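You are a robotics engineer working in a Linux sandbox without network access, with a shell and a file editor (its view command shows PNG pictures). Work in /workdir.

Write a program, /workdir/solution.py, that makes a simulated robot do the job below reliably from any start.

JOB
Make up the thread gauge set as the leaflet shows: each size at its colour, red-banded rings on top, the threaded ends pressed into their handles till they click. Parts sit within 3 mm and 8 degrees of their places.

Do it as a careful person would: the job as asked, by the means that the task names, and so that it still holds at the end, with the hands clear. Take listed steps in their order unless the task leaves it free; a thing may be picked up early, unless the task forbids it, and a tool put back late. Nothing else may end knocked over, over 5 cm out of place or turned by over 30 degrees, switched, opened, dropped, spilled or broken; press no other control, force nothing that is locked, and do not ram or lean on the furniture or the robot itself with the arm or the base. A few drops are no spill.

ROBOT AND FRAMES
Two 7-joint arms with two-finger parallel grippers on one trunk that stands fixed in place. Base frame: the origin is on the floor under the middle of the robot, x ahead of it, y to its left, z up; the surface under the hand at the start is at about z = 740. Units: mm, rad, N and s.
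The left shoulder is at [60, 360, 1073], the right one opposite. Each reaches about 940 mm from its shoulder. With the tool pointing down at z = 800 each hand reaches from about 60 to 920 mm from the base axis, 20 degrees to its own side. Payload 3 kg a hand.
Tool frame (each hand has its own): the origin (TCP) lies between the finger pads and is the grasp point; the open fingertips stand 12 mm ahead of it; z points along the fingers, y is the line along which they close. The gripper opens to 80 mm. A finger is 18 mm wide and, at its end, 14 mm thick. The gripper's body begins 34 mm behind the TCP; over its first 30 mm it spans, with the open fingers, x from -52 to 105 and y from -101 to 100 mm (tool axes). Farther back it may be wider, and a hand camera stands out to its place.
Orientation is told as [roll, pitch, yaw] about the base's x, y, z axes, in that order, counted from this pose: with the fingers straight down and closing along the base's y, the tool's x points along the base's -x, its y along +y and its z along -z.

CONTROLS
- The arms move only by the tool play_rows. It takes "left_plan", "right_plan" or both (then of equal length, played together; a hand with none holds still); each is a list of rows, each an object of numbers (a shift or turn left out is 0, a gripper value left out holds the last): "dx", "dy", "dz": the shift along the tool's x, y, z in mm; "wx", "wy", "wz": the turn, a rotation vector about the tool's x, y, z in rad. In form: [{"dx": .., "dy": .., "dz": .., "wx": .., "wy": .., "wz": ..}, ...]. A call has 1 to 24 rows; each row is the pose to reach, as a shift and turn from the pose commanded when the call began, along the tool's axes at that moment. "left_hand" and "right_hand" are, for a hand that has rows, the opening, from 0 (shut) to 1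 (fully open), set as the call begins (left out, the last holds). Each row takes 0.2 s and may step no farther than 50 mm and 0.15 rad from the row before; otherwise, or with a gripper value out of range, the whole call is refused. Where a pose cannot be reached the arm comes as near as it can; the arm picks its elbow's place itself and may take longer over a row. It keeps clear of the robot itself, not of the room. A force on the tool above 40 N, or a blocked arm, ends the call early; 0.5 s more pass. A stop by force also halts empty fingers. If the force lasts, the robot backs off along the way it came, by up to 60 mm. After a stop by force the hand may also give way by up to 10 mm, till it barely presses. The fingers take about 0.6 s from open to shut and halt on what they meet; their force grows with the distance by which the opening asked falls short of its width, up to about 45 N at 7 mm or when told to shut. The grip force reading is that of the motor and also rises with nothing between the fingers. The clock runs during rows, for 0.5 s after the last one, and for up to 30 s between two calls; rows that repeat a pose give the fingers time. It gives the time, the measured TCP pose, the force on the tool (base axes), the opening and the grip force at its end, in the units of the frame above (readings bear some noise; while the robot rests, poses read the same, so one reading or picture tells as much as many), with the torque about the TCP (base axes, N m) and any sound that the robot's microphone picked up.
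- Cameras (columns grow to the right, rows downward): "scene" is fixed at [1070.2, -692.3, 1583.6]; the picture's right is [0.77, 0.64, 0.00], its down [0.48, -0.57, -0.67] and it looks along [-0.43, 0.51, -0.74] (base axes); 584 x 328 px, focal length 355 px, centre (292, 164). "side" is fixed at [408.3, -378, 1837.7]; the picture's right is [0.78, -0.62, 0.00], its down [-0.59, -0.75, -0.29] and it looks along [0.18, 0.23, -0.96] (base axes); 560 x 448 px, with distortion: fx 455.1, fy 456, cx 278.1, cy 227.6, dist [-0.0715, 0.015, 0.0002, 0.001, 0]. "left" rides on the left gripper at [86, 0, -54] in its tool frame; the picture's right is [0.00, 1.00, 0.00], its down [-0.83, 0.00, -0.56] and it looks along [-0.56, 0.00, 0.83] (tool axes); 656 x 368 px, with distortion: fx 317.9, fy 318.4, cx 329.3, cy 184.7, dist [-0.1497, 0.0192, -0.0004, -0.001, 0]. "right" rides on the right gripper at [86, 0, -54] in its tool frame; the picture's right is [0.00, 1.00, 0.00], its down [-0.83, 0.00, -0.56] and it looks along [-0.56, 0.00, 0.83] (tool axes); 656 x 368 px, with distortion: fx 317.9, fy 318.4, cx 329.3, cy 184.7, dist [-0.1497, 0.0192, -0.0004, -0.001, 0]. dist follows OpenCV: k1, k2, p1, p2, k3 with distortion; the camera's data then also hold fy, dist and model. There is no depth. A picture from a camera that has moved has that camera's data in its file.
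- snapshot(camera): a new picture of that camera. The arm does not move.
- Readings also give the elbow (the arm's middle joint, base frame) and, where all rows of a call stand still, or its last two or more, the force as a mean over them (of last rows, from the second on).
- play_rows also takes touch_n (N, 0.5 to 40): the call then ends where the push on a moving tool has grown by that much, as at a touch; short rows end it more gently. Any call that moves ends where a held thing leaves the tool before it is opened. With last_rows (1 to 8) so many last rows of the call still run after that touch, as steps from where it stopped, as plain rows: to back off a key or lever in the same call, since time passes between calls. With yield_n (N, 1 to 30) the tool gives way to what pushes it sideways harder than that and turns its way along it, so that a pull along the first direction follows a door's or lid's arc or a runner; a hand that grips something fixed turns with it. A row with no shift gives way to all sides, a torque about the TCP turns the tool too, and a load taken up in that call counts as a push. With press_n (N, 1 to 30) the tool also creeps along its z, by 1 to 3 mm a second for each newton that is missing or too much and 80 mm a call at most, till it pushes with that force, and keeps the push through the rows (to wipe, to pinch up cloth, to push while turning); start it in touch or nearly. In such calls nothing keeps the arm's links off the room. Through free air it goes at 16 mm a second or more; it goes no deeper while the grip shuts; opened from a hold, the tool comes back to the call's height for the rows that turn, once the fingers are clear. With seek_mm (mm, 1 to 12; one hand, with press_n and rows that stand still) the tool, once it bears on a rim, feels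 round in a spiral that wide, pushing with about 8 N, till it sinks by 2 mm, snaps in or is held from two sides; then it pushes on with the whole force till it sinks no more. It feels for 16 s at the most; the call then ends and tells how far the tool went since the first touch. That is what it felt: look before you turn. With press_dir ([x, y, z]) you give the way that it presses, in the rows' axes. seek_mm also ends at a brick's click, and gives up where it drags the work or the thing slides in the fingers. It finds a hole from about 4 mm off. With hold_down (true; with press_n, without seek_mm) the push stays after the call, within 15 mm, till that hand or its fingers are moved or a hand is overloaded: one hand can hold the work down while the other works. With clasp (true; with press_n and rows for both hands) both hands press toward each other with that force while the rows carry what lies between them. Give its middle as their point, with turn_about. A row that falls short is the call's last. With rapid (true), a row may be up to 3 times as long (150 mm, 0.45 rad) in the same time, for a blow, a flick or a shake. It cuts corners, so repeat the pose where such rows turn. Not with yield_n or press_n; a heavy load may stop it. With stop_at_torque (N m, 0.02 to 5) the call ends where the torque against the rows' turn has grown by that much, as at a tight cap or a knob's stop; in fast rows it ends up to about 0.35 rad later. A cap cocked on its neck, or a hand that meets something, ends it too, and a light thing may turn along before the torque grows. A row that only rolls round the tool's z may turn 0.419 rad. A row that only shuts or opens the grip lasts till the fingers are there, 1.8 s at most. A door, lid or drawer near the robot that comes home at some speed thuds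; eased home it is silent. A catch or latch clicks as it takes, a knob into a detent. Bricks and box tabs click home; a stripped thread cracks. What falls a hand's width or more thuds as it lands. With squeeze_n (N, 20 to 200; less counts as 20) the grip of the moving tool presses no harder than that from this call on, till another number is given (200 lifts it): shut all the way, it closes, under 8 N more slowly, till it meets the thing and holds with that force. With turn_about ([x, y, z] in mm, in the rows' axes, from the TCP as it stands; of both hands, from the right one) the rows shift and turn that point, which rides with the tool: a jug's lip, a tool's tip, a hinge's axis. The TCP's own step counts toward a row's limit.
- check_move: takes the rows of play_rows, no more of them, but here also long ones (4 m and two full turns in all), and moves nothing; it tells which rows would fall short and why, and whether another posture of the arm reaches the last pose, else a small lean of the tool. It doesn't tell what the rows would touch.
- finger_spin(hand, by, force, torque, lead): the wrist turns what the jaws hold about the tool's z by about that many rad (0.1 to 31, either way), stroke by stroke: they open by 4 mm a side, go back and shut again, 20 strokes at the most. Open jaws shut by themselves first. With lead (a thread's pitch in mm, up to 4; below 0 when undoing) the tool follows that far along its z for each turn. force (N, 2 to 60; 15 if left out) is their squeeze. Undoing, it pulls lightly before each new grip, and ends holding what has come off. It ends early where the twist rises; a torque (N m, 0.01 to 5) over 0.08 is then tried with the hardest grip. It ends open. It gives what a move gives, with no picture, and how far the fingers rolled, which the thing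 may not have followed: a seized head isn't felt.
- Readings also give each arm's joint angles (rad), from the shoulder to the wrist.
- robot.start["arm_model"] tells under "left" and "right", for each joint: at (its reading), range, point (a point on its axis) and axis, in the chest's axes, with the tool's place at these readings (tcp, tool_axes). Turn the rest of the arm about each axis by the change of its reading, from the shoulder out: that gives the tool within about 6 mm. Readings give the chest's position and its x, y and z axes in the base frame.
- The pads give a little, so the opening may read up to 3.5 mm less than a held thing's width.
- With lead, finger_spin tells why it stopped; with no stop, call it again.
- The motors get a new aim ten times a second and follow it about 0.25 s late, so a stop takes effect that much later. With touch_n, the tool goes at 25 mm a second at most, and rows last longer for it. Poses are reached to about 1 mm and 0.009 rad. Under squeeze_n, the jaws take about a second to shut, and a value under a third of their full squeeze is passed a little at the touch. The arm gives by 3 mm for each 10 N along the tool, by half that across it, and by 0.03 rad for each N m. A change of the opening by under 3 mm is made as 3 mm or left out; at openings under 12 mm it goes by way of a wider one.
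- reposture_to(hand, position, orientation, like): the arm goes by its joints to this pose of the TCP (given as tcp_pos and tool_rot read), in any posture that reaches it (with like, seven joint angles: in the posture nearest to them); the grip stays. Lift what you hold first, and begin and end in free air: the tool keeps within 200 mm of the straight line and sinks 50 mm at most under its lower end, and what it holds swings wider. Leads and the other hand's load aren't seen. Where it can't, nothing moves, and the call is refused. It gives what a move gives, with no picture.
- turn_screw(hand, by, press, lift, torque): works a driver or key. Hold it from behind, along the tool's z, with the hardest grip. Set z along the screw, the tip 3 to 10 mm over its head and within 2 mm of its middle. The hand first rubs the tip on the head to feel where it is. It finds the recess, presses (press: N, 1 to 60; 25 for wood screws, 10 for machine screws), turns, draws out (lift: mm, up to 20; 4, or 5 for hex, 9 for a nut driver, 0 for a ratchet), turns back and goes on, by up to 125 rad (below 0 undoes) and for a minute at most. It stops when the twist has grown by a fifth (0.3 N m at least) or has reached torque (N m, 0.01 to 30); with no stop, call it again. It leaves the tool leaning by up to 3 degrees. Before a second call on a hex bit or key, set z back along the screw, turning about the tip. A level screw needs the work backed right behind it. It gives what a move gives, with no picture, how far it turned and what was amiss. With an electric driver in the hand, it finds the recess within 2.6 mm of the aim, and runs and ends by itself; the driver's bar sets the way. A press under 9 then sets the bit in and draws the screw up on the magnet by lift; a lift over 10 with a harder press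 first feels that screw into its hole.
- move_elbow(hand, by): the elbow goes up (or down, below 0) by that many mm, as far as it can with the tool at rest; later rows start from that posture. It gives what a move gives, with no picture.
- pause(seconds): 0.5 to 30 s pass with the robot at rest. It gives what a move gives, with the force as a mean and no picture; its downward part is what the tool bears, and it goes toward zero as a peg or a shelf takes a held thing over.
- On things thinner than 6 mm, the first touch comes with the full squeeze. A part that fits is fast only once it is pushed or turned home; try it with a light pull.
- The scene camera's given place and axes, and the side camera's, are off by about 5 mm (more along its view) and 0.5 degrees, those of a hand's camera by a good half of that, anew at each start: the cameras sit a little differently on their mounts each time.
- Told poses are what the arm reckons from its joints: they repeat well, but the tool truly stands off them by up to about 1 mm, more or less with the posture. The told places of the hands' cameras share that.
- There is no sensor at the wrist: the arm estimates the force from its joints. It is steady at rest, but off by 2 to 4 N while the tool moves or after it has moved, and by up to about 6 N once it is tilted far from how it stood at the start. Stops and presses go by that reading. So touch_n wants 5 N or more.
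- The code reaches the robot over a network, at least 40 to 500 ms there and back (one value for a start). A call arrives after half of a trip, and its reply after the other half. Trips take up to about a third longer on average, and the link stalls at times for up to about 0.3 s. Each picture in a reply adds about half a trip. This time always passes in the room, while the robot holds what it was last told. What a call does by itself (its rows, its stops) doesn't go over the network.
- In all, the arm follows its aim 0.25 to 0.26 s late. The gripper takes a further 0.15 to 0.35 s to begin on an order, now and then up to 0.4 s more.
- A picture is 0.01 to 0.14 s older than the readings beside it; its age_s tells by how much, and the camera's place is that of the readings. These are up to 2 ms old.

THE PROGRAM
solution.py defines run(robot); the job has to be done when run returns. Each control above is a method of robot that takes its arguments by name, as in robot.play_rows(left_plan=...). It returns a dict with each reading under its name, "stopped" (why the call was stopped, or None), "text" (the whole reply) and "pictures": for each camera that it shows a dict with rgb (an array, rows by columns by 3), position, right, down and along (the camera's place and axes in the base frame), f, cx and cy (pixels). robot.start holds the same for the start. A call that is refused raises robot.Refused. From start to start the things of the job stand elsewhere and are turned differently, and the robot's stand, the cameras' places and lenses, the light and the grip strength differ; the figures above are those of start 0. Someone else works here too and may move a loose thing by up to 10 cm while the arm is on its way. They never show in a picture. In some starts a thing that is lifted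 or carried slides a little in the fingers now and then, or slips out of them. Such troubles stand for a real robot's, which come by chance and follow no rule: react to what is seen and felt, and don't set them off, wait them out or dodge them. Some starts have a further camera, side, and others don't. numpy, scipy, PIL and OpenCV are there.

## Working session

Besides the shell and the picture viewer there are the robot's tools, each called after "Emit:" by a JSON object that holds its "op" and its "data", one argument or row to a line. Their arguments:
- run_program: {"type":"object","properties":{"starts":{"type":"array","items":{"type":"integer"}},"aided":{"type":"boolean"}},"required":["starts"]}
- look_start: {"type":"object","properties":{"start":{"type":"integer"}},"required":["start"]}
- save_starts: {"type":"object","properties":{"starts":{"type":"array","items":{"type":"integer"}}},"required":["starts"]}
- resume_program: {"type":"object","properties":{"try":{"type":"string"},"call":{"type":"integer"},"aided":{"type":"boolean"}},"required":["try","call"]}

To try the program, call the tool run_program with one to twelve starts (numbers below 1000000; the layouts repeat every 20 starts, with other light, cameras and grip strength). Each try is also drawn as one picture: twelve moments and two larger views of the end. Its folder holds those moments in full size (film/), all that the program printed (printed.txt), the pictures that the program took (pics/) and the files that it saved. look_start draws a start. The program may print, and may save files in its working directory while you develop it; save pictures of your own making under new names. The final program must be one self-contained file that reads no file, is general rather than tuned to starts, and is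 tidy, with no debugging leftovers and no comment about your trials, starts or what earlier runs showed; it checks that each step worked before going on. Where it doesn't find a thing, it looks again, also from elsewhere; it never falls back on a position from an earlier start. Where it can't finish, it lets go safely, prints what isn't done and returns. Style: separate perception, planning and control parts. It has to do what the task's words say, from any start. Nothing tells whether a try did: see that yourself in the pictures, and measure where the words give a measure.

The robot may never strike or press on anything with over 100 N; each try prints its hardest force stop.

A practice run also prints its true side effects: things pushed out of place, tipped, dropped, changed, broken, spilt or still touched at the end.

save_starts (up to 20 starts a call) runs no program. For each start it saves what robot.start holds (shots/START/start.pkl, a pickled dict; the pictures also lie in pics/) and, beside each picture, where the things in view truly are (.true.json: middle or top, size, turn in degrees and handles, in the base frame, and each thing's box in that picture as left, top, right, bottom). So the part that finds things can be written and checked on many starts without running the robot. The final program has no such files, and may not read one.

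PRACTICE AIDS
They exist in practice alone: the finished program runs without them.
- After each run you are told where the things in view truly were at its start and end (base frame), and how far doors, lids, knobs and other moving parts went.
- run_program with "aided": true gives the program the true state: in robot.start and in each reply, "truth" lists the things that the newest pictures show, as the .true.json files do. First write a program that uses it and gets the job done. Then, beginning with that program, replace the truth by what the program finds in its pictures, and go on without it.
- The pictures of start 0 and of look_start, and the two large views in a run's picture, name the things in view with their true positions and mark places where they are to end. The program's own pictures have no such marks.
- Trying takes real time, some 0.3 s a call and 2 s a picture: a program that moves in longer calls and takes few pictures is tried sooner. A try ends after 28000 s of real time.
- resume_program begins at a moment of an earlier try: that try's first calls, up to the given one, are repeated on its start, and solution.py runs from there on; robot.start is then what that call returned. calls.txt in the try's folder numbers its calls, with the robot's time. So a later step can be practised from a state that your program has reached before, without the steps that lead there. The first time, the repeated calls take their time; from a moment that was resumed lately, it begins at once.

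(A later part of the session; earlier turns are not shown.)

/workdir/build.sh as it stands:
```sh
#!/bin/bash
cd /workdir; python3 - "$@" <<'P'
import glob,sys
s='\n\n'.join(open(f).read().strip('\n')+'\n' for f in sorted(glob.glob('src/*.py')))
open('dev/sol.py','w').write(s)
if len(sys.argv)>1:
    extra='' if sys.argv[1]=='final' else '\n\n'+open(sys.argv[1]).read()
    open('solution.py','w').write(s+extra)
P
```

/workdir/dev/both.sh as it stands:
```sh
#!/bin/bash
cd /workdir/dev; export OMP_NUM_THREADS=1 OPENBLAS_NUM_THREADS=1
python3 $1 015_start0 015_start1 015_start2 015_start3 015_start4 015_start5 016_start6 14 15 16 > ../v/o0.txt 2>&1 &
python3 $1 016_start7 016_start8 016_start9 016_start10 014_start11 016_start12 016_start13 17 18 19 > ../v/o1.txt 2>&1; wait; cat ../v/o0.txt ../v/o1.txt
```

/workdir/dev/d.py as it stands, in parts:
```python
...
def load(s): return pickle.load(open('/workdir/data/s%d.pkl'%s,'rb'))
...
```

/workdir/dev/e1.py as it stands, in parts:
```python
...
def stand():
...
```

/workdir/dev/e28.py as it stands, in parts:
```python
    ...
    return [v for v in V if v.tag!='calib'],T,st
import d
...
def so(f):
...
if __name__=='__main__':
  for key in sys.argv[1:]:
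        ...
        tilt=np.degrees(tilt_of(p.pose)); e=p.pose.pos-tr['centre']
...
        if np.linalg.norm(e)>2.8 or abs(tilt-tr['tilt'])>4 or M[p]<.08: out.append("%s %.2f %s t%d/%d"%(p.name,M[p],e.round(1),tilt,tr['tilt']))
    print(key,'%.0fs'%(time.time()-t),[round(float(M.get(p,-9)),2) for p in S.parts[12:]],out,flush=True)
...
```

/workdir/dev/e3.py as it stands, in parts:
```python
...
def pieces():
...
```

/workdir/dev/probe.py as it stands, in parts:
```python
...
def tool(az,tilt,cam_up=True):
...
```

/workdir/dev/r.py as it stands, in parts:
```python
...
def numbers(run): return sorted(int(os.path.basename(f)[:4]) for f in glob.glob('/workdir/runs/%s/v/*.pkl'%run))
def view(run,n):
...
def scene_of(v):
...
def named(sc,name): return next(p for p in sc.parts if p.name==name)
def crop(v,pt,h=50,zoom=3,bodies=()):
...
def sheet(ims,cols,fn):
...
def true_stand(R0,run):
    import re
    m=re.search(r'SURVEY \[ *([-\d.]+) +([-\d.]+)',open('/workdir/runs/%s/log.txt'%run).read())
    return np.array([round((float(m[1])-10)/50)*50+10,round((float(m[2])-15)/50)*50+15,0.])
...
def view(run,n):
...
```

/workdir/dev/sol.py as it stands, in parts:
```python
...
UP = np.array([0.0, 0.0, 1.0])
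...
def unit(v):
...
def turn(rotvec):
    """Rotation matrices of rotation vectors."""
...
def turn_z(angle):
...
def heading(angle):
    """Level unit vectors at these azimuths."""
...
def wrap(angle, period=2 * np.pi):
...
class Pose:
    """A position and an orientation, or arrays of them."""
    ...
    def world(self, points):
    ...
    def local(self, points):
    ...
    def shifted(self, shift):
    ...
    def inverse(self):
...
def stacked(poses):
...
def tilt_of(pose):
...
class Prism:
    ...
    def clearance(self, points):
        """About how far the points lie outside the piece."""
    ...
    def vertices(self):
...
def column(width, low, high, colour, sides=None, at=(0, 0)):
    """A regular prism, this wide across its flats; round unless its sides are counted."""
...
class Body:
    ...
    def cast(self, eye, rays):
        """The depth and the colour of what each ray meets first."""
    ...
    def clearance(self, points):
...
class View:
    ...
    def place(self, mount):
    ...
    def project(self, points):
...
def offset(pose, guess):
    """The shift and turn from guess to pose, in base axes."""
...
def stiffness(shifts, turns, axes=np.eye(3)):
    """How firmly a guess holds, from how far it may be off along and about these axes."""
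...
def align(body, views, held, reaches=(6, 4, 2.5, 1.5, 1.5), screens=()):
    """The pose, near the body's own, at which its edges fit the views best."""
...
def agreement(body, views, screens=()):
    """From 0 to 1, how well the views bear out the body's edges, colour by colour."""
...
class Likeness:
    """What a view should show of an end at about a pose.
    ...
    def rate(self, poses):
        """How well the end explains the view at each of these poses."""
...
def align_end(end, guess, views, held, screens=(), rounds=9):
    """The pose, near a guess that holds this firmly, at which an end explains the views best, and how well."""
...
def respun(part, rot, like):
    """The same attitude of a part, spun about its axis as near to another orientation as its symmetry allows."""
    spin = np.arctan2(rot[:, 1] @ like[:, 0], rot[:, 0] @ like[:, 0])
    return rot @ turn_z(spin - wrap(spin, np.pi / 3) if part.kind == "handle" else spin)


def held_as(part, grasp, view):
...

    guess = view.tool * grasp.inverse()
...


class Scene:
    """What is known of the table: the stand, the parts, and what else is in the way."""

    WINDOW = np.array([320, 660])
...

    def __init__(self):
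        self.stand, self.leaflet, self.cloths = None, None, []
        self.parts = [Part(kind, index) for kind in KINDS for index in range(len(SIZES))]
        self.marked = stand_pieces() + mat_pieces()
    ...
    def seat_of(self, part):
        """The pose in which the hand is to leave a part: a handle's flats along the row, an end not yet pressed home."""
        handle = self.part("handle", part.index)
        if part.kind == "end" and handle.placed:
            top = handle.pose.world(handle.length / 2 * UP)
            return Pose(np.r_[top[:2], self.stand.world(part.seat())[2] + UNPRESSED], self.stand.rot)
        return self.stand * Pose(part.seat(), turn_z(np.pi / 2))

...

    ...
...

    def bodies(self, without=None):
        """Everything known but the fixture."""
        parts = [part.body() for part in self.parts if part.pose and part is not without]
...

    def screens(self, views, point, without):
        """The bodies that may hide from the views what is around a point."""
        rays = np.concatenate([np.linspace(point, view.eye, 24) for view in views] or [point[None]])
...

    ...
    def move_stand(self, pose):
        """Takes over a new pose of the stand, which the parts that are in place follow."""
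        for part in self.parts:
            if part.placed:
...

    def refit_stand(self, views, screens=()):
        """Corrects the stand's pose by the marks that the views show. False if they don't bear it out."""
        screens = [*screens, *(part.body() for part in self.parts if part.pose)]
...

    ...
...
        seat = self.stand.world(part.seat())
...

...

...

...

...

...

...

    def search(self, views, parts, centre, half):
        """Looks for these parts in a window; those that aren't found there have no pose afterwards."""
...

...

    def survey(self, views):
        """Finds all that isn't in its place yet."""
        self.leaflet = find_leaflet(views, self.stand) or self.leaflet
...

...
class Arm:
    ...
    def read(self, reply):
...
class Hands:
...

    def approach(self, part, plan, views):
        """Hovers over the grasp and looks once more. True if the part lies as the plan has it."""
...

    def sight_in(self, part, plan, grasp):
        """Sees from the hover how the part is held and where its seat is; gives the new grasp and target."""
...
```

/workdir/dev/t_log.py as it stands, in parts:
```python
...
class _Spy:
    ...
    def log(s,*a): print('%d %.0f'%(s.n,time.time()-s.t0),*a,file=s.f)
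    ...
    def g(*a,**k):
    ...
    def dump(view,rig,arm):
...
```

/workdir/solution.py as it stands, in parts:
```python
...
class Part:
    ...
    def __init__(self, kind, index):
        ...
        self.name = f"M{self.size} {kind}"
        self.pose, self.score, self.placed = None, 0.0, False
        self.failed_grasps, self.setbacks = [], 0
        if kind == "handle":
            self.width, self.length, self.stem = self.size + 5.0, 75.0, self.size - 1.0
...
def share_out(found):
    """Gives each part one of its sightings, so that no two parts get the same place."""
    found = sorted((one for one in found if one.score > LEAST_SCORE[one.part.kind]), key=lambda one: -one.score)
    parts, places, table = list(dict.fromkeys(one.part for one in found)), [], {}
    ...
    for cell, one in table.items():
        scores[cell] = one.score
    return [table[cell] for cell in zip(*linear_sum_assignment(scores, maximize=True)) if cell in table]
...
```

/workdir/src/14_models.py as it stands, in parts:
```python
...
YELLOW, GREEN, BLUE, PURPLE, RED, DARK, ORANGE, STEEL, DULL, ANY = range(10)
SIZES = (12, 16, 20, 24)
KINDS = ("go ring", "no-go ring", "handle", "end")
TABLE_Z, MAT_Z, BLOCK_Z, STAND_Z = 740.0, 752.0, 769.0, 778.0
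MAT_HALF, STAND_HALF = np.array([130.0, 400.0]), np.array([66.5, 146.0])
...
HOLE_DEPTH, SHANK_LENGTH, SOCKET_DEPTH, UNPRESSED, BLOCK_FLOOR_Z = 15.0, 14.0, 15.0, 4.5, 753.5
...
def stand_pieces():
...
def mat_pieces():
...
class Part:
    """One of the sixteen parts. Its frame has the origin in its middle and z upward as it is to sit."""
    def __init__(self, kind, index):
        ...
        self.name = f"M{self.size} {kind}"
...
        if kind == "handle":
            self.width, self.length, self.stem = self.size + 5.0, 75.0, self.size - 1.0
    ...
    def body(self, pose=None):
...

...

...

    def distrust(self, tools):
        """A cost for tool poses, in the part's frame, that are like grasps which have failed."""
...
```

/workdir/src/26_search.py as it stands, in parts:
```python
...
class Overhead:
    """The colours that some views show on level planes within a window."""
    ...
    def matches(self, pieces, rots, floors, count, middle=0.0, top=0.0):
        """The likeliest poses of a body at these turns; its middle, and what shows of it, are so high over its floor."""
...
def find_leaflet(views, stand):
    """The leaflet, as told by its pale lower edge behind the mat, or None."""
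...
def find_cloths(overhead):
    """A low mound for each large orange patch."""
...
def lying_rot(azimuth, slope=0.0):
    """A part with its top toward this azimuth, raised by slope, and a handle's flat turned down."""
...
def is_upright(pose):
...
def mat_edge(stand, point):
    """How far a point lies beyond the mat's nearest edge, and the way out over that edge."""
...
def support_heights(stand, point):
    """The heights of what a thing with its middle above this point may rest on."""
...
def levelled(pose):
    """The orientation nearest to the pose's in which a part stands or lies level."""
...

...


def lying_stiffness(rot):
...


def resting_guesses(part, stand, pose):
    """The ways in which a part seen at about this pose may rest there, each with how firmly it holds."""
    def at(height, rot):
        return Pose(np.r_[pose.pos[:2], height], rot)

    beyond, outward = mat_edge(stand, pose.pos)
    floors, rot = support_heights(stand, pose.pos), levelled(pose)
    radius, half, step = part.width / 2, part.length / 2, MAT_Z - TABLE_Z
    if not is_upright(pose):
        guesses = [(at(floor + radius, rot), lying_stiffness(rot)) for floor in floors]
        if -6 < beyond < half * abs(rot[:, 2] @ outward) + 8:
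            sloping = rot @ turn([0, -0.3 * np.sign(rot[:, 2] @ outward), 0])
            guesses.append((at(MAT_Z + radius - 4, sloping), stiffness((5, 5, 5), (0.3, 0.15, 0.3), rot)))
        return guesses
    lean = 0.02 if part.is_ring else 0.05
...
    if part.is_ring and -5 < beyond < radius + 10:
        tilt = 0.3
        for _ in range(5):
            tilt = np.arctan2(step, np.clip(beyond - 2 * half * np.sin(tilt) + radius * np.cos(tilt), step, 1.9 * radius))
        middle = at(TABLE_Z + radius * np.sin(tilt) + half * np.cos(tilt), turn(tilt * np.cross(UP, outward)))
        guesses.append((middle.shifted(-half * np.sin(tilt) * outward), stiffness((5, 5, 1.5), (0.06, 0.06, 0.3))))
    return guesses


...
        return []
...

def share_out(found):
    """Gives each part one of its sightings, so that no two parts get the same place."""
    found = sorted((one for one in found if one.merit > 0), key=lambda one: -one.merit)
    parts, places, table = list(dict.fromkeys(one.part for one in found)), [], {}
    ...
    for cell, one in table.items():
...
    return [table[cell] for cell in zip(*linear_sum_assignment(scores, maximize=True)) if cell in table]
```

```bash
cd /workdir && python3 - <<'P'
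s=open('src/26_search.py').read()
a=s.index('def lying_stiffness'); b=s.index('def share_out')
s=s[:a]+'''def leaning(pose):
    """The angle by which a part's axis is off standing or lying level."""
    return np.arccos(min(abs(levelled(pose)[:, 2] @ pose.rot[:, 2]), 1))


def lying_stiffness(rot):
    return stiffness((0.4, 5, 5), (0.3, 0.02, 0.05), rot)


def resting_guesses(part, stand, pose):
    """The ways in which a part seen at about this pose may rest there, each with how firmly it holds."""
    def at(height, rot):
        return Pose(np.r_[pose.pos[:2], height], rot)

    beyond, outward = mat_edge(stand, pose.pos)
    floors, rot = support_heights(stand, pose.pos), levelled(pose)
    radius, half, step = part.width / 2, part.length / 2, MAT_Z - TABLE_Z
    if not is_upright(pose):
        guesses = [(at(floor + radius, rot), lying_stiffness(rot)) for floor in floors]
        if -6 < beyond < half * abs(rot[:, 2] @ outward) + 8:
            sloping = rot @ turn([0, -0.3 * np.sign(rot[:, 2] @ outward), 0])
            guesses.append((at(MAT_Z + radius - 4, sloping), stiffness((5, 5, 5), (0.3, 0.15, 0.3), rot)))
        return guesses
    lean = 0.02 if part.is_ring else 0.05
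    guesses = [(at(floor + half, rot), stiffness((5, 5, 0.4), (lean, lean, 0.3))) for floor in floors]
    if part.is_ring and -5 < beyond < radius + 10:
        tilt = 0.3
        for _ in range(5):
            tilt = np.arctan2(step, np.clip(beyond - 2 * half * np.sin(tilt) + radius * np.cos(tilt), step, 1.9 * radius))
        middle = at(TABLE_Z + radius * np.sin(tilt) + half * np.cos(tilt), turn(tilt * np.cross(UP, outward)))
        guesses.append((middle.shifted(-half * np.sin(tilt) * outward), stiffness((5, 5, 1.5), (0.06, 0.06, 0.3))))
    return guesses


def propped_guesses(part, pose):
    """The ways in which a ring or a lying part, seen at about this pose, may be propped up on something."""
    if is_upright(pose) and not part.is_ring:
        return []
    rot, held = levelled(pose), stiffness((6, 6, 6), (0.2, 0.2, 0.2))
    hinges = heading(np.arange(6) * np.pi / 3) if part.is_ring else np.outer([-1, 1], rot[:, 1])
    rise = 0.15 * max(part.width, part.length) * (leaning(pose) < 0.1)
    return [(Pose(pose.pos + rise * UP, turn(0.3 * hinge) @ rot), held) for hinge in hinges]


LEAST_SCORE = {"go ring": 0.4, "no-go ring": 0.4, "handle": 0.32, "end": 0.55}


@dataclass
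class Sighting:
    """A pose of a part, the views that it was fitted to, and by how much its score passes the least that counts."""

    part: Part
    pose: Pose
    views: list
    merit: float


def best_views(views, point, count=4):
    """The nearest views that show a point past the fingers."""
    def shows(view):
        ray = unit(point - view.eye)[None]
        return view.shows(point[None])[0] and all(np.isinf(finger.cast(view.eye, ray)[0][0]) for finger in view.fingers)
    return sorted(filter(shows, views), key=lambda view: np.linalg.norm(view.eye - point))[:count]


def sight(part, guess, held, views, screens, reaches=(6, 4, 2.5, 1.5)):
    """Fits a part to the views, beginning at a guess, and rates the fit."""
    if part.kind == "end":
        pose, score = align_end(part, guess, views[:3], held, screens)
    else:
        pose = align(part.body(guess), views, held, reaches, screens)
        strain = offset(pose, guess) @ held @ offset(pose, guess)
        score = agreement(part.body(pose), views, screens) - 0.01 * max(strain - 6, 0)
    return Sighting(part, pose, views, score - LEAST_SCORE[part.kind])


def rough_poses(part, overhead, floors):
    """Where in the overhead's window a part may be, as told by its colour."""
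    spins = np.radians([0, 15, 30, 45] if part.kind == "handle" else [0])
    found = overhead.matches(part.pieces, turn_z(spins), floors, 4 if part.is_ring else 2, part.length / 2, part.length)
    if part.kind == "handle":
        found += overhead.matches(part.pieces, lying_rot(np.radians(np.arange(0, 360, 15))), floors, 2, part.width / 2, part.width / 2)
    return [pose for _, pose in found]


def rough_lying_ends(ends, overhead, floors, others):
    """Where in the overhead's window these ends may lie, clear of some other bodies, whichever way round."""
    rots, fits, places = lying_rot(np.radians(np.arange(0, 180, 15))), [], []
    for end in ends:
        radius = end.width / 2
        for _, spot in overhead.matches([column(0.8 * end.width, -20, 20, STEEL)], rots, floors, 1500 // end.size, radius, radius):
            if all(body.clearance(spot.pos + [[0, 0, -radius], [0, 0, 0]]).min() > 2 for body in others):
                views = best_views(overhead.views, spot.pos, 1)
                fits += [align_end(end, guess, views, lying_stiffness(guess.rot), rounds=3) for guess in both_ways(spot)]
    for pose, _ in sorted(fits, key=lambda fit: -fit[1]):
        if all(np.linalg.norm(pose.pos - place.pos) > 6 for place in places):
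            places.append(pose)
    return places[:4 + len(ends)]


def both_ways(pose):
    return [pose, Pose(pose.pos, turn_z(np.pi) @ pose.rot)]


'''+s[b:]
s=s.replace("if one.score > LEAST_SCORE[one.part.kind]), key=lambda one: -one.score)","if one.merit > 0), key=lambda one: -one.merit)")
s=s.replace("scores[cell] = one.score","scores[cell] = one.merit + 0.4")
open('src/26_search.py','w').write(s)

s=open('src/14_models.py').read()
s=s.replace('''        self.pose, self.score, self.placed = None, 0.0, False
        self.failed_grasps, self.setbacks = [], 0
''','''        self.pose, self.views, self.last_seen = None, [], None
        self.placed = self.squared = self.clicked = False
        self.failed_grasps, self.false_places, self.setbacks = [], [], 0
''')
s=s.replace('''    def distrust(self, tools):''','''    def put(self, pose, views=()):
        """Notes its pose and the views that show it there."""
        self.pose, self.views, self.last_seen = pose, list(views), pose.pos

    def forget(self):
        self.pose, self.views = None, []

    def distrust(self, tools):''')
open('src/14_models.py','w').write(s)
P
cat > src/28_scene.py <<'P'
def respun(part, rot, like):
    """The same attitude of a part, spun about its axis as near to another orientation as its symmetry allows."""
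    spin = np.arctan2(rot[:, 1] @ like[:, 0], rot[:, 0] @ like[:, 0])
    return rot @ turn_z(spin - wrap(spin, np.pi / 3) if part.kind == "handle" else spin)


def held_as(part, grasp, view):
    """The tool's pose in the frame of the part that it holds, as its camera sees that. The part may have slid."""
    def fit(shift, play):
        held = stiffness((play, 0.3, play), (0.01, 0.03 * play, 0.01), view.tool.rot)
        return sight(part, guess.shifted(shift), held, [view], (), (10, 7, 4, 2.5, 1.5))

    guess = view.tool * grasp.inverse()
    sideways = np.cross(view.tool.rot[:, 1], UP)
    stayed = fit(np.zeros(3), 1.2 if part.kind == "end" else 2)
    slid = max((fit(shift, 3) for shift in (-5 * UP, -11 * UP, -5 * sideways, 5 * sideways)), key=lambda one: one.merit)
    if slid.merit > max(stayed.merit + 0.12, -0.1):
        return slid.pose.inverse() * view.tool
    return stayed.pose.inverse() * view.tool if stayed.merit > -0.1 and part.kind != "end" else grasp


class Scene:
    """What is known of the table: the stand, the parts, and what else is in the way."""

    WINDOW = np.array([320, 660])
    CLEAR_MERIT = 0.25

    def __init__(self):
        self.stand, self.leaflet, self.cloths = None, None, []
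        self.parts = [Part(kind, index) for kind in KINDS for index in range(len(SIZES))]
        self.marked = stand_pieces() + mat_pieces()

    def part(self, kind, index):
        return self.parts[KINDS.index(kind) * len(SIZES) + index]

    def fixture(self):
        return Body(self.marked, self.stand)

    def seat_of(self, part):
        """The pose in which the hand is to leave a part: a handle's flats along the row, an end not yet pressed home."""
        handle = self.part("handle", part.index)
        if part.kind == "end" and handle.placed:
            top = handle.pose.world(handle.length / 2 * UP)
            return Pose(np.r_[top[:2], self.stand.world(part.seat())[2] + UNPRESSED], self.stand.rot)
        return self.stand * Pose(part.seat(), turn_z(np.pi / 2))

    def is_seated(self, part, proud=0.0):
        """Whether a part's pose is that of its seat, or by so much higher."""
        off = self.stand.local(part.pose.pos) - part.seat()
        seat = self.seat_of(part).rot
        askew = part.kind == "handle" and not part.squared and respun(part, part.pose.rot, seat)[:, 0] @ seat[:, 0] < np.cos(0.1)
        return np.linalg.norm(off[:2]) < 3.2 and -3.2 < off[2] < 3.2 + proud and tilt_of(part.pose) < np.radians(7) and not askew

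    def loose_parts(self):
        return [part for part in self.parts if not part.placed]

    def neighbours(self, part, reach):
        """The loose parts within reach of one, nearest first."""
        apart = {other: np.linalg.norm(other.pose.pos - part.pose.pos) for other in self.loose_parts() if other.pose}
        return sorted((other for other in apart if other is not part and apart[other] < reach), key=apart.get)

    def bodies(self, without=None):
        """Everything known but the fixture."""
        parts = [part.body() for part in self.parts if part.pose and part is not without]
        return parts + self.cloths + ([self.leaflet] if self.leaflet else [])

    def screens(self, views, point, without):
        """The bodies that may hide from the views what is around a point."""
        rays = np.concatenate([np.linspace(point, view.eye, 24) for view in views] or [point[None]])
        solid = [piece for piece in self.marked if piece.colour == DULL and piece.clearance(self.stand.local(rays)).min() < 45]
        near = [body for body in self.bodies(without) if body.clearance(rays).min() < 45]
        return near + ([Body(solid, self.stand)] if solid else [])

    # ---- the stand

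    def move_stand(self, pose):
        """Takes over a new pose of the stand, which the parts that are in place follow."""
        for part in self.parts:
            if part.placed:
                part.put(pose * (self.stand.inverse() * part.pose))
        self.stand = pose

    def refit_stand(self, views, screens=()):
        """Corrects the stand's pose by the marks that the views show. False if they don't bear it out."""
        screens = [*screens, *(part.body() for part in self.parts if part.pose)]
        guess = Body(self.marked, Pose(self.stand.pos * [1, 1, 0], self.stand.rot))
        pose = align(guess, views, stiffness((1.5, 1.5, 0.6), (1e-4, 1e-4, 0.004)), (6, 4, 2.5, 1.5), screens)
        if agreement(Body(self.marked, pose), views, screens) < 0.4:
            return False
        self.move_stand(Pose(pose.pos, levelled(pose)))
        return True

    # ---- the parts

    def guesses(self, part, pose):
        """The ways in which a part seen at about this pose may rest, its seat among them."""
        seat = self.stand.world(part.seat())
        if not is_upright(pose) or np.linalg.norm((pose.pos - seat)[:2]) > 10:
            return resting_guesses(part, self.stand, pose)
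        held = stiffness((1.2, 1.2, 1.5), (0.03, 0.03, 0.2))
        return [(Pose(seat + lift * UP, levelled(pose)), held) for lift in (0, UNPRESSED)[:1 + (part.kind == "end")]]

    def oddness(self, part, pose):
        """A penalty for a pose that leans or that reaches into the mat."""
        corners = np.abs(self.stand.local(pose.world(np.concatenate([piece.vertices() for piece in part.pieces]))))
        sunk = np.minimum((MAT_HALF - corners[:, :2]).min(1), MAT_Z - corners[:, 2]).max()
        return (0.015 if part.is_ring else 0.04) * (leaning(pose) > 0.06) + 0.04 * max(sunk - 2.5, 0)

    def best_sighting(self, part, poses, views, screens=(), thorough=True):
        """The best fit of a part near any of some poses; if thorough, also where it is propped up."""
        def best(guesses, doubt=0.0):
            found = [sight(part, guess, held, views, screens) for guess, held in guesses]
            found = [replace(one, merit=one.merit - self.oddness(part, one.pose) - doubt) for one in found]
            return max(found, key=lambda one: one.merit, default=Sighting(part, poses[0], [], -1.0))

        views = best_views(views, poses[0].pos)
        screens = [*screens, *self.screens(views, poses[0].pos, part)]
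        found = [best([guess for pose in poses for guess in self.guesses(part, pose)] if views else [])]
        pose, merit = found[0].pose, found[0].merit
        if part.kind == "handle" and is_upright(pose) and merit > -0.2:
            held = stiffness((1, 1, 0.4), (0.01, 0.01, 0.3))
            found.append(best([(Pose(pose.pos, pose.rot @ turn_z(spin)), held) for spin in (-0.35, 0.35)]))
        if thorough and views and merit < self.CLEAR_MERIT:
            kept = [(poses[0], stiffness((3, 3, 3), (0.1, 0.1, 0.2)))] if leaning(poses[0]) > 0.1 else []
            found.append(best(kept + propped_guesses(part, pose), 0.1))
        return max(found, key=lambda one: one.merit)

    def refit(self, part, view, screens=(), thorough=True):
        """Corrects a part's pose by a new view, and by the earlier ones if they still hold. False if it isn't there."""
        found = self.best_sighting(part, [part.pose], [view], screens, thorough)
        if found.merit <= 0:
            return False
        if part.views:
            joint = self.best_sighting(part, [part.pose, found.pose], [view, *part.views], screens, thorough)
            check = sight(part, joint.pose, stiffness([1.2] * 3, [0.02] * 3), [view], self.screens([view], joint.pose.pos, part))
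            if joint.merit > 0 and check.merit > found.merit - 0.1:
                found = joint
        part.put(Pose(found.pose.pos, respun(part, found.pose.rot, part.pose.rot)), found.views)
        return True

    def review(self, part, view):
        """Corrects the poses of the stand, of a part and of its neighbours. False if the part isn't there."""
        self.refit_stand([view])
        for other in self.neighbours(part, 90):
            self.refit(other, view, thorough=False)
        return self.refit(part, view)

    def take_for_other_size(self, end, share):
        """Swaps an end with the loose one whose size is this share of its own. False if there is none."""
        other = min((part for part in self.parts if part.kind == "end"), key=lambda part: abs(part.size - share * end.size))
        if other is end or other.placed or abs(other.size - share * end.size) > 1.5:
            return False
        pose, end.last_seen = end.pose, other.last_seen
        other.put(pose)
        end.forget()
        return True

    def search(self, views, parts, centre, half):
        """Looks for these parts in a window; those that aren't found there have no pose afterwards."""
        def sightings(part, places):
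            found = [self.best_sighting(part, poses, views, thorough=False) for poses in places]
            if places and max(one.merit for one in found) < self.CLEAR_MERIT:
                found += [self.best_sighting(part, poses, views) for poses in places[:3]]
            found = [one for one in found if all(body.clearance(one.pose.pos) > 0 for body in known)]
            return [replace(one, merit=one.merit - 0.08 * sum(np.linalg.norm(place - one.pose.pos) < 12 for place in part.false_places))
                    for one in found]

        overhead = Overhead(views, centre, half)
        floors, found = overhead.floors(self.stand, self.leaflet), []
        for part in parts:
            part.forget()
        known = self.bodies()
        for part in parts:
            found += sightings(part, [[pose] for pose in [*rough_poses(part, overhead, floors), self.seat_of(part)]])
        ends = [part for part in parts if part.kind == "end"]
        known += [one.part.body(one.pose) for one in share_out(found) if one.part not in ends]
        places = [both_ways(pose) for pose in rough_lying_ends(ends, overhead, floors, known)]
        found += [one for end in ends for one in sightings(end, places)]
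        for one in share_out(found):
            one.part.put(one.pose, one.views)
        return overhead

    def survey(self, views):
        """Finds all that isn't in its place yet."""
        self.leaflet = find_leaflet(views, self.stand) or self.leaflet
        self.cloths = find_cloths(self.search(views, self.loose_parts(), self.stand.pos, self.WINDOW))
P
./build.sh; sed -i 's/or p.score<LEAST_SCORE\[p.kind\]+.06: out.append(.%s %.2f %s t%d\/%d.%(p.name,p.score,/or M[p]<.08: out.append("%s %.2f %s t%d\/%d"%(p.name,M[p],/; s/\[round(float(p.score),2) for p in S.parts\[12:\]\]/[round(float(M.get(p,-9)),2) for p in S.parts[12:]]/' dev/e28.py
python3 - <<'P'
s=open('/workdir/dev/e28.py').read()
s=s.replace("if __name__=='__main__':","""import d
M={}; _so=d.share_out
def so(f):
    r=_so(f); M.update({o.part:o.merit for o in r}); return r
d.share_out=so
if __name__=='__main__':""")
s=s.replace("        if np.linalg.norm(e)>2.8","        if p.kind=='handle' and tilt<20:\n            sp=np.degrees(wrap(np.arctan2(p.pose.rot[1,0],p.pose.rot[0,0])-np.radians(tr['yaw']),np.pi/3))\n            if abs(sp)>5: out.append('%s spin %.0f'%(p.name,sp))\n        if np.linalg.norm(e)>2.8")
open('/workdir/dev/e28.py','w').write(s)
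P
dev/both.sh e28.py
```

```text
015_start0 28s [0.3, 0.35, 0.34, 0.49] ['M20 handle spin 5', 'M24 handle spin -7']
015_start1 31s [0.34, 0.32, 0.29, 0.51] ['M16 handle spin 10', 'M16 handle 0.07 [-0.2 -0.5  0.6] t0/0']
015_start2 29s [0.39, 0.57, 0.26, 0.33] ['M24 handle spin 7']
015_start3 31s [0.38, 0.43, 0.41, 0.69] ['M24 handle spin -7']
015_start4 35s [0.2, 0.33, 0.38, 0.37] ['M16 handle spin -6']
015_start5 31s [0.34, 0.42, 0.33, 0.41] []
016_start6 33s [0.43, 0.18, 0.24, 0.62] ['M16 handle spin 6']
14 30s [0.41, 0.44, 0.37, 0.58] ['M16 handle spin -5', 'M24 handle spin 6']
15 30s [0.27, 0.32, 0.33, 0.59] ['M16 handle spin 14']
16 31s [0.17, 0.31, 0.35, 0.26] []
016_start7 30s [0.36, 0.4, 0.32, 0.4] []
016_start8 28s [0.39, 0.31, 0.35, 0.45] []
016_start9 29s [0.38, 0.3, 0.36, 0.49] ['M16 handle spin -8']
016_start10 33s [0.22, 0.28, 0.71, 0.72] []
014_start11 32s [0.37, 0.52, 0.71, 0.43] []
016_start12 34s [0.51, 0.34, 0.8, 0.46] ['M16 handle spin 17']
016_start13 30s [0.28, 0.45, 0.38, 0.44] ['M24 handle spin -5']
17 31s [0.23, 0.32, 0.3, 0.44] ['M20 handle spin -8']
18 29s [0.33, 0.43, 0.28, 0.59] ['M16 handle spin -7']
19 31s [0.48, 0.27, 0.77, 0.5] []
```

```bash
cd /workdir; cat > dev/e31.py <<'P'
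# close-view checks on logged runs
from r import *
import re,time
cv2.setNumThreads(1)
def events(run):
    for l in open('/workdir/runs/%s/log.txt'%run):
        m=re.search(r'== (M\d+ [-a-z ]+) clock',l)
        if m: name=m[1]
        m=re.match(r'(\d+) \d+ +(approach|sight_in|seated) ?(M\d+ (?:go ring|no-go ring|handle|end))?',l)
        if m and (not m[3] or m[3]==name): yield int(m[1]),m[2],name
def spin(p,t): return np.degrees(wrap(np.arctan2(p.rot[1,0],p.rot[0,0])-np.radians(t['yaw']),np.pi/3))
if __name__=='__main__':
  out=[]
  for run in sys.argv[1:]:
    if run.isdigit(): continue
    N=numbers(run); SV=[view(run,n) for n in N[:14]]
    for n,what,name in events(run):
        if n not in N: continue
        v=view(run,n); sc=scene_of(v); p=named(sc,name); t=v.R['truth'].get(name)
        if t is None: continue
        c=np.array(t['centre']); d=dict(run=run,n=n,what=what,name=name,kind=p.kind,tilt=t['tilt'])
        if what=='approach':
            if p.pose is None or np.linalg.norm(p.pose.pos-c)>5: continue
            t0=SV[-1].R['truth'].get(name); start=p.pose
            p.views=best_views(SV,c) if t0 and np.linalg.norm(t0['centre']-c)<1.5 else []
            a=sc.review(p,view(run,N[N.index(n)-1])); e0=p.pose.pos-c; s0=spin(p.pose,t)
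            d['alone']=sc.best_sighting(p,[p.pose],[v]).merit
            b=sc.review(p,v); d.update(a=a,b=b,e0=e0,e=p.pose.pos-c,s0=s0,s=spin(p.pose,t),nv=len(p.views),dt=np.degrees(tilt_of(p.pose))-t['tilt'])
        if what=='sight_in':
            I=pickle.load(open('/workdir/runs/%s/v/%04d.in'%(run,n),'rb')); g=Pose(**I['grasp']); new=held_as(p,g,v)
            d.update(e0=(v.tool*g.inverse()).pos-c,e=(v.tool*new.inverse()).pos-c,dt=np.degrees(tilt_of(v.tool*new.inverse()))-t['tilt'])
            g2=(v.tool*g.inverse()).shifted(7*UP).inverse()*v.tool; d['e7']=(v.tool*held_as(p,g2,v).inverse()).pos-c
            carried=p.body(v.tool*new.inverse()); scr=[carried,*(q.body() for q in sc.parts if q.pose)]
            d['stand']=sc.refit_stand([v],[carried]); d['ag']=agreement(sc.fixture(),[v],scr)
            f=sc.best_sighting(p,[sc.seat_of(p)],[view(run,n)],[carried]); p.pose=f.pose; d['empty']=f.merit if sc.is_seated(p) else -1
        if what=='seated':
            if np.linalg.norm(sc.stand.local(c)-p.seat())>5: continue
            d['stand']=sc.refit_stand([v]); f=sc.best_sighting(p,[sc.seat_of(p)],[v]); p.pose=f.pose; p.squared=True
            d.update(merit=f.merit,ok=sc.is_seated(p),off=sc.stand.local(f.pose.pos)-p.seat(),s=spin(f.pose,t),dt=np.degrees(tilt_of(f.pose)))
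            d['next']={}
            for q in sc.loose_parts():
                below={'no-go ring':'go ring','end':'handle'}.get(q.kind)
                if q is not p and q.index==p.index:
                    f=sc.best_sighting(q,[sc.seat_of(q)],[v]); k=q.pose; q.pose=f.pose; q.squared=True; d['next'][q.kind]=f.merit if sc.is_seated(q,4.5*(q.kind=='end')) else -1; q.pose=k
        out.append(d)
  pickle.dump(out,open('/workdir/v/close_%s.pkl'%sys.argv[1],'wb'))
P
cat > dev/e32.py <<'P'
import pickle,glob,numpy as np
np.set_printoptions(precision=2,suppress=True,linewidth=200)
D=[d for f in glob.glob('/workdir/v/close_*.pkl') for d in pickle.load(open(f,'rb'))]
pc=lambda x,q=(50,90,100):np.percentile(x,q)
nm=lambda G,k:pc([np.linalg.norm(d[k]) for d in G])
for kind in ("go ring","no-go ring","handle","end"):
    print('==',kind)
    G=[d for d in D if d['kind']==kind and d['what']=='approach']
    print(' approach',len(G),'miss',[(d['run'][9:],d['n'],d['a'],d['b']) for d in G if not(d['a'] and d['b'])],'alone',pc([d['alone'] for d in G],(0,5,50)),'e0',nm(G,'e0'),'e',nm(G,'e'),'dt',nm(G,'dt'),'views',pc([d['nv'] for d in G],(0,25,50)))
    if kind=='handle': G=[d for d in G if d['tilt']<20]; print('   spin',nm(G,'s0'),nm(G,'s'),[(d['run'][9:],d['n'],d['name'][:3],round(d['s'])) for d in G if abs(d['s'])>6])
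    G=[d for d in D if d['kind']==kind and d['what']=='sight_in']
    print(' in hand',len(G),'e0',nm(G,'e0'),'e',nm(G,'e'),'e7',nm(G,'e7'),'dt',nm(G,'dt'),'stand',pc([d['ag'] for d in G],(0,5,50)),'empty',pc([d['empty'] for d in G],(90,100)))
    print('   worse',[(d['run'][9:],d['n'],d['e0'].round(1),d['e'].round(1)) for d in G if np.linalg.norm(d['e'])>np.linalg.norm(d['e0'])+1.5][:5])
    G=[d for d in D if d['kind']==kind and d['what']=='seated']
    print(' seated',len(G),'merit',pc([d['merit'] for d in G],(0,5,50)),'notok',[(d['run'][9:],d['n'],d['off'].round(1),round(d['dt'])) for d in G if not d['ok'] or not d['stand']],'spin',nm(G,'s') if kind=='handle' else '','absent',pc([d['next'][kind] for d in D if kind in d.get('next',())] or [-1],(90,100)))
P
timeout 570 dev/both.sh e31.py; python3 dev/e32.py
```

```text
== go ring
 approach 60 miss [] alone [0.31 0.35 0.5 ] e0 [0.61 1.24 2.25] e [0.57 1.07 1.54] dt [0.47 1.07 1.43] views [2. 4. 4.]
 in hand 56 e0 [1.25 2.16 5.05] e [1.03 1.7  2.31] e7 [1.02 1.74 2.93] dt [0.58 1.26 1.65] stand [0.65 0.8  0.92] empty [-0.4  -0.39]
   worse []
 seated 56 merit [0.56 0.57 0.59] notok [] spin  absent [-0.4 -0.4]
== no-go ring
 approach 58 miss [] alone [0.37 0.42 0.56] e0 [0.97 1.6  1.87] e [0.75 1.37 1.94] dt [0.34 0.96 1.8 ] views [2. 4. 4.]
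 in hand 55 e0 [ 0.98  2.12 10.39] e [0.9  1.36 2.38] e7 [0.9  1.64 2.15] dt [0.3  0.57 0.79] stand [0.3  0.76 0.93] empty [-0.36 -0.34]
   worse []
 seated 55 merit [0.57 0.58 0.59] notok [] spin  absent [-0.05  0.6 ]
== handle
 approach 75 miss [] alone [0.18 0.3  0.49] e0 [0.7  1.25 2.2 ] e [0.64 1.03 2.08] dt [0.41 0.98 1.26] views [2. 4. 4.]
   spin [ 1.3   7.03 19.03] [ 0.97  4.58 15.03] [('12', 265, 'M16', 8), ('13', 654, 'M16', 15), ('13', 691, 'M16', 7)]
 in hand 56 e0 [1.21 2.29 4.34] e [0.88 1.64 2.93] e7 [1.06 3.09 8.57] dt [0.71 1.35 3.05] stand [0.17 0.52 0.94] empty [0.07 0.17]
   worse [('13', 529, array([ 0.4, -0.5, -0.2]), array([ 2.1, -0.5,  1.9]))]
 seated 54 merit [0.15 0.16 0.35] notok [] spin [0.43 2.   9.42] absent [-0.11 -0.03]
== end
 approach 109 miss [] alone [0.03 0.2  0.36] e0 [0.71 1.46 2.77] e [0.69 1.46 3.2 ] dt [0.   0.   2.04] views [2. 2. 2.]
 in hand 57 e0 [1.4  2.5  5.38] e [1.44 4.17 9.26] e7 [2.02 6.2  8.67] dt [  0.54   2.01 178.81] stand [0.   0.   0.83] empty [-0.27  0.3 ]
   worse [('0', 326, array([ 0. , -0.2,  2.2]), array([ 1.6,  0.3, -4. ])), ('0', 366, array([0.5, 0.6, 1.3]), array([-0.7, -3.8, -8.4])), ('2', 390, array([ 0.5, -0.5, -1.7]), array([ 6., -2., -1.])), ('2', 442, array([-0.5, -0.1,  0.6]), array([-1.7, -2.2, -4.3])), ('6', 343, array([-0.6, -0.3,  1.4]), array([-2.3, -3.3, -4.3]))]
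 seated 51 merit [0.49 0.64 0.76] notok [('0', 277, array([-1.5,  0.7,  4.1]), 0), ('1', 375, array([-1.4, -0.2,  3.7]), 0), ('3', 372, array([-0.9,  0.8,  3.9]), 0), ('3', 499, array([-0.8,  0.2,  3.7]), 0), ('4', 340, array([-0.9, -0. ,  3.9]), 0), ('6', 380, array([-1.3,  0.2,  4.4]), 0), ('6', 431, array([-0.7, -0.1,  3.9]), 0), ('8', 1072, array([-1.2, -0.3,  4.2]), 0), ('8', 1189, array([-0.9,  0.4,  4. ]), 0), ('9', 296, array([-1. ,  0.4,  4. ]), 0), ('9', 336, array([-0.5,  0.4,  4.1]), 0), ('11', 303, array([-0.9,  0.2,  3.7]), 0)] spin  absent [-0.19  0.12]
```

```bash
cd /workdir/dev && cat > e33.py <<'P'
from r import *
D=[d for f in glob.glob('/workdir/v/close_*.pkl') for d in pickle.load(open(f,'rb'))]
G=[d for d in D if d['kind']=='end' and d['what']=='sight_in']
G.sort(key=lambda d:-np.linalg.norm(d['e']-d['e0'])); ims=[]
print([(d['run'],d['n'],d['next']) for d in D if max(d.get('next',{0:0}).values(),default=0)>0])
for d in G[:9]+G[-3:]:
    v=view(d['run'],d['n']); p=named(Scene(),d['name']); I=pickle.load(open('/workdir/runs/%s/v/%04d.in'%(d['run'],d['n']),'rb')); g=Pose(**I['grasp'])
    a,b=v.tool*g.inverse(),v.tool*held_as(p,g,v).inverse(); im=crop(v,a.pos,120,1.0)
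    u0=v.project(a.pos)-120
    for pose,col in((a,(0,255,0)),(b,(0,0,255))):
        for pc in p.pieces[:3]: cv2.polylines(im,[cv2.convexHull((v.project(pose.world(pc.vertices()))-u0).astype(np.int32))],True,col,1)
    La,Lb=Likeness(p,a,v,()),Likeness(p,b,v,())
    print(d['run'],d['n'],d['name'],'%.2f %.2f'%(La.rate(stacked([a]))[0],Lb.rate(stacked([b]))[0]),'shown %.2f %.2f'%(La.shown,Lb.shown),d['e0'],d['e']); ims.append(im)
sheet(ims,4,'a.png')
P
python3 e33.py
```

```text
[('015_start1', 121, {'no-go ring': np.float64(-0.0210062332509795), 'handle': np.float64(-0.08448257514437618), 'end': np.float64(0.12102976628710582)}), ('015_start1', 253, {'handle': np.float64(-0.027288256185449666), 'end': np.float64(0.06011907333325106)}), ('016_start8', 665, {'no-go ring': np.float64(0.5917218859380529), 'end': np.float64(-0.21497262826560637)}), ('016_start8', 1189, {'no-go ring': np.float64(0.597070152442997)})]
015_start0 366 M12 end 0.81 1.25 shown 0.97 0.95 [0.48 0.65 1.28] [-0.69 -3.83 -8.41]
014_start11 344 M12 end 0.85 1.22 shown 0.96 0.95 [ 0.55 -0.28  1.06] [-1.49 -3.82 -7.69]
015_start5 385 M16 end 0.53 1.27 shown 1.00 0.98 [1.18 0.87 5.18] [ 1.3   0.99 -1.64]
016_start6 343 M12 end 0.95 1.21 shown 0.98 0.95 [-0.57 -0.32  1.41] [-2.26 -3.28 -4.33]
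015_start0 326 M16 end 0.98 1.26 shown 0.98 0.98 [ 0.03 -0.15  2.17] [ 1.56  0.25 -3.97]
015_start3 397 M12 end 0.59 1.17 shown 0.98 0.95 [-0.07 -0.2   2.88] [-1.2  -2.19 -2.86]
015_start2 390 M20 end 0.54 0.65 shown 1.00 0.93 [ 0.52 -0.48 -1.72] [ 6.04 -1.99 -0.95]
015_start2 442 M12 end 0.84 1.18 shown 0.98 0.96 [-0.51 -0.11  0.58] [-1.71 -2.19 -4.3 ]
016_start7 384 M12 end 0.66 1.34 shown 0.97 0.94 [0.31 0.06 2.65] [-0.59 -0.84 -2.05]
016_start13 802 M20 end 0.58 0.58 shown 1.00 1.00 [-0.25 -0.25  0.52] [-0.25 -0.25  0.52]
016_start13 842 M16 end 0.53 0.53 shown 0.95 0.95 [0.1  0.16 0.09] [0.1  0.16 0.09]
016_start13 884 M24 end 0.78 0.78 shown 0.99 0.99 [-0.49  0.52  1.21] [-0.49  0.52  1.21]
```

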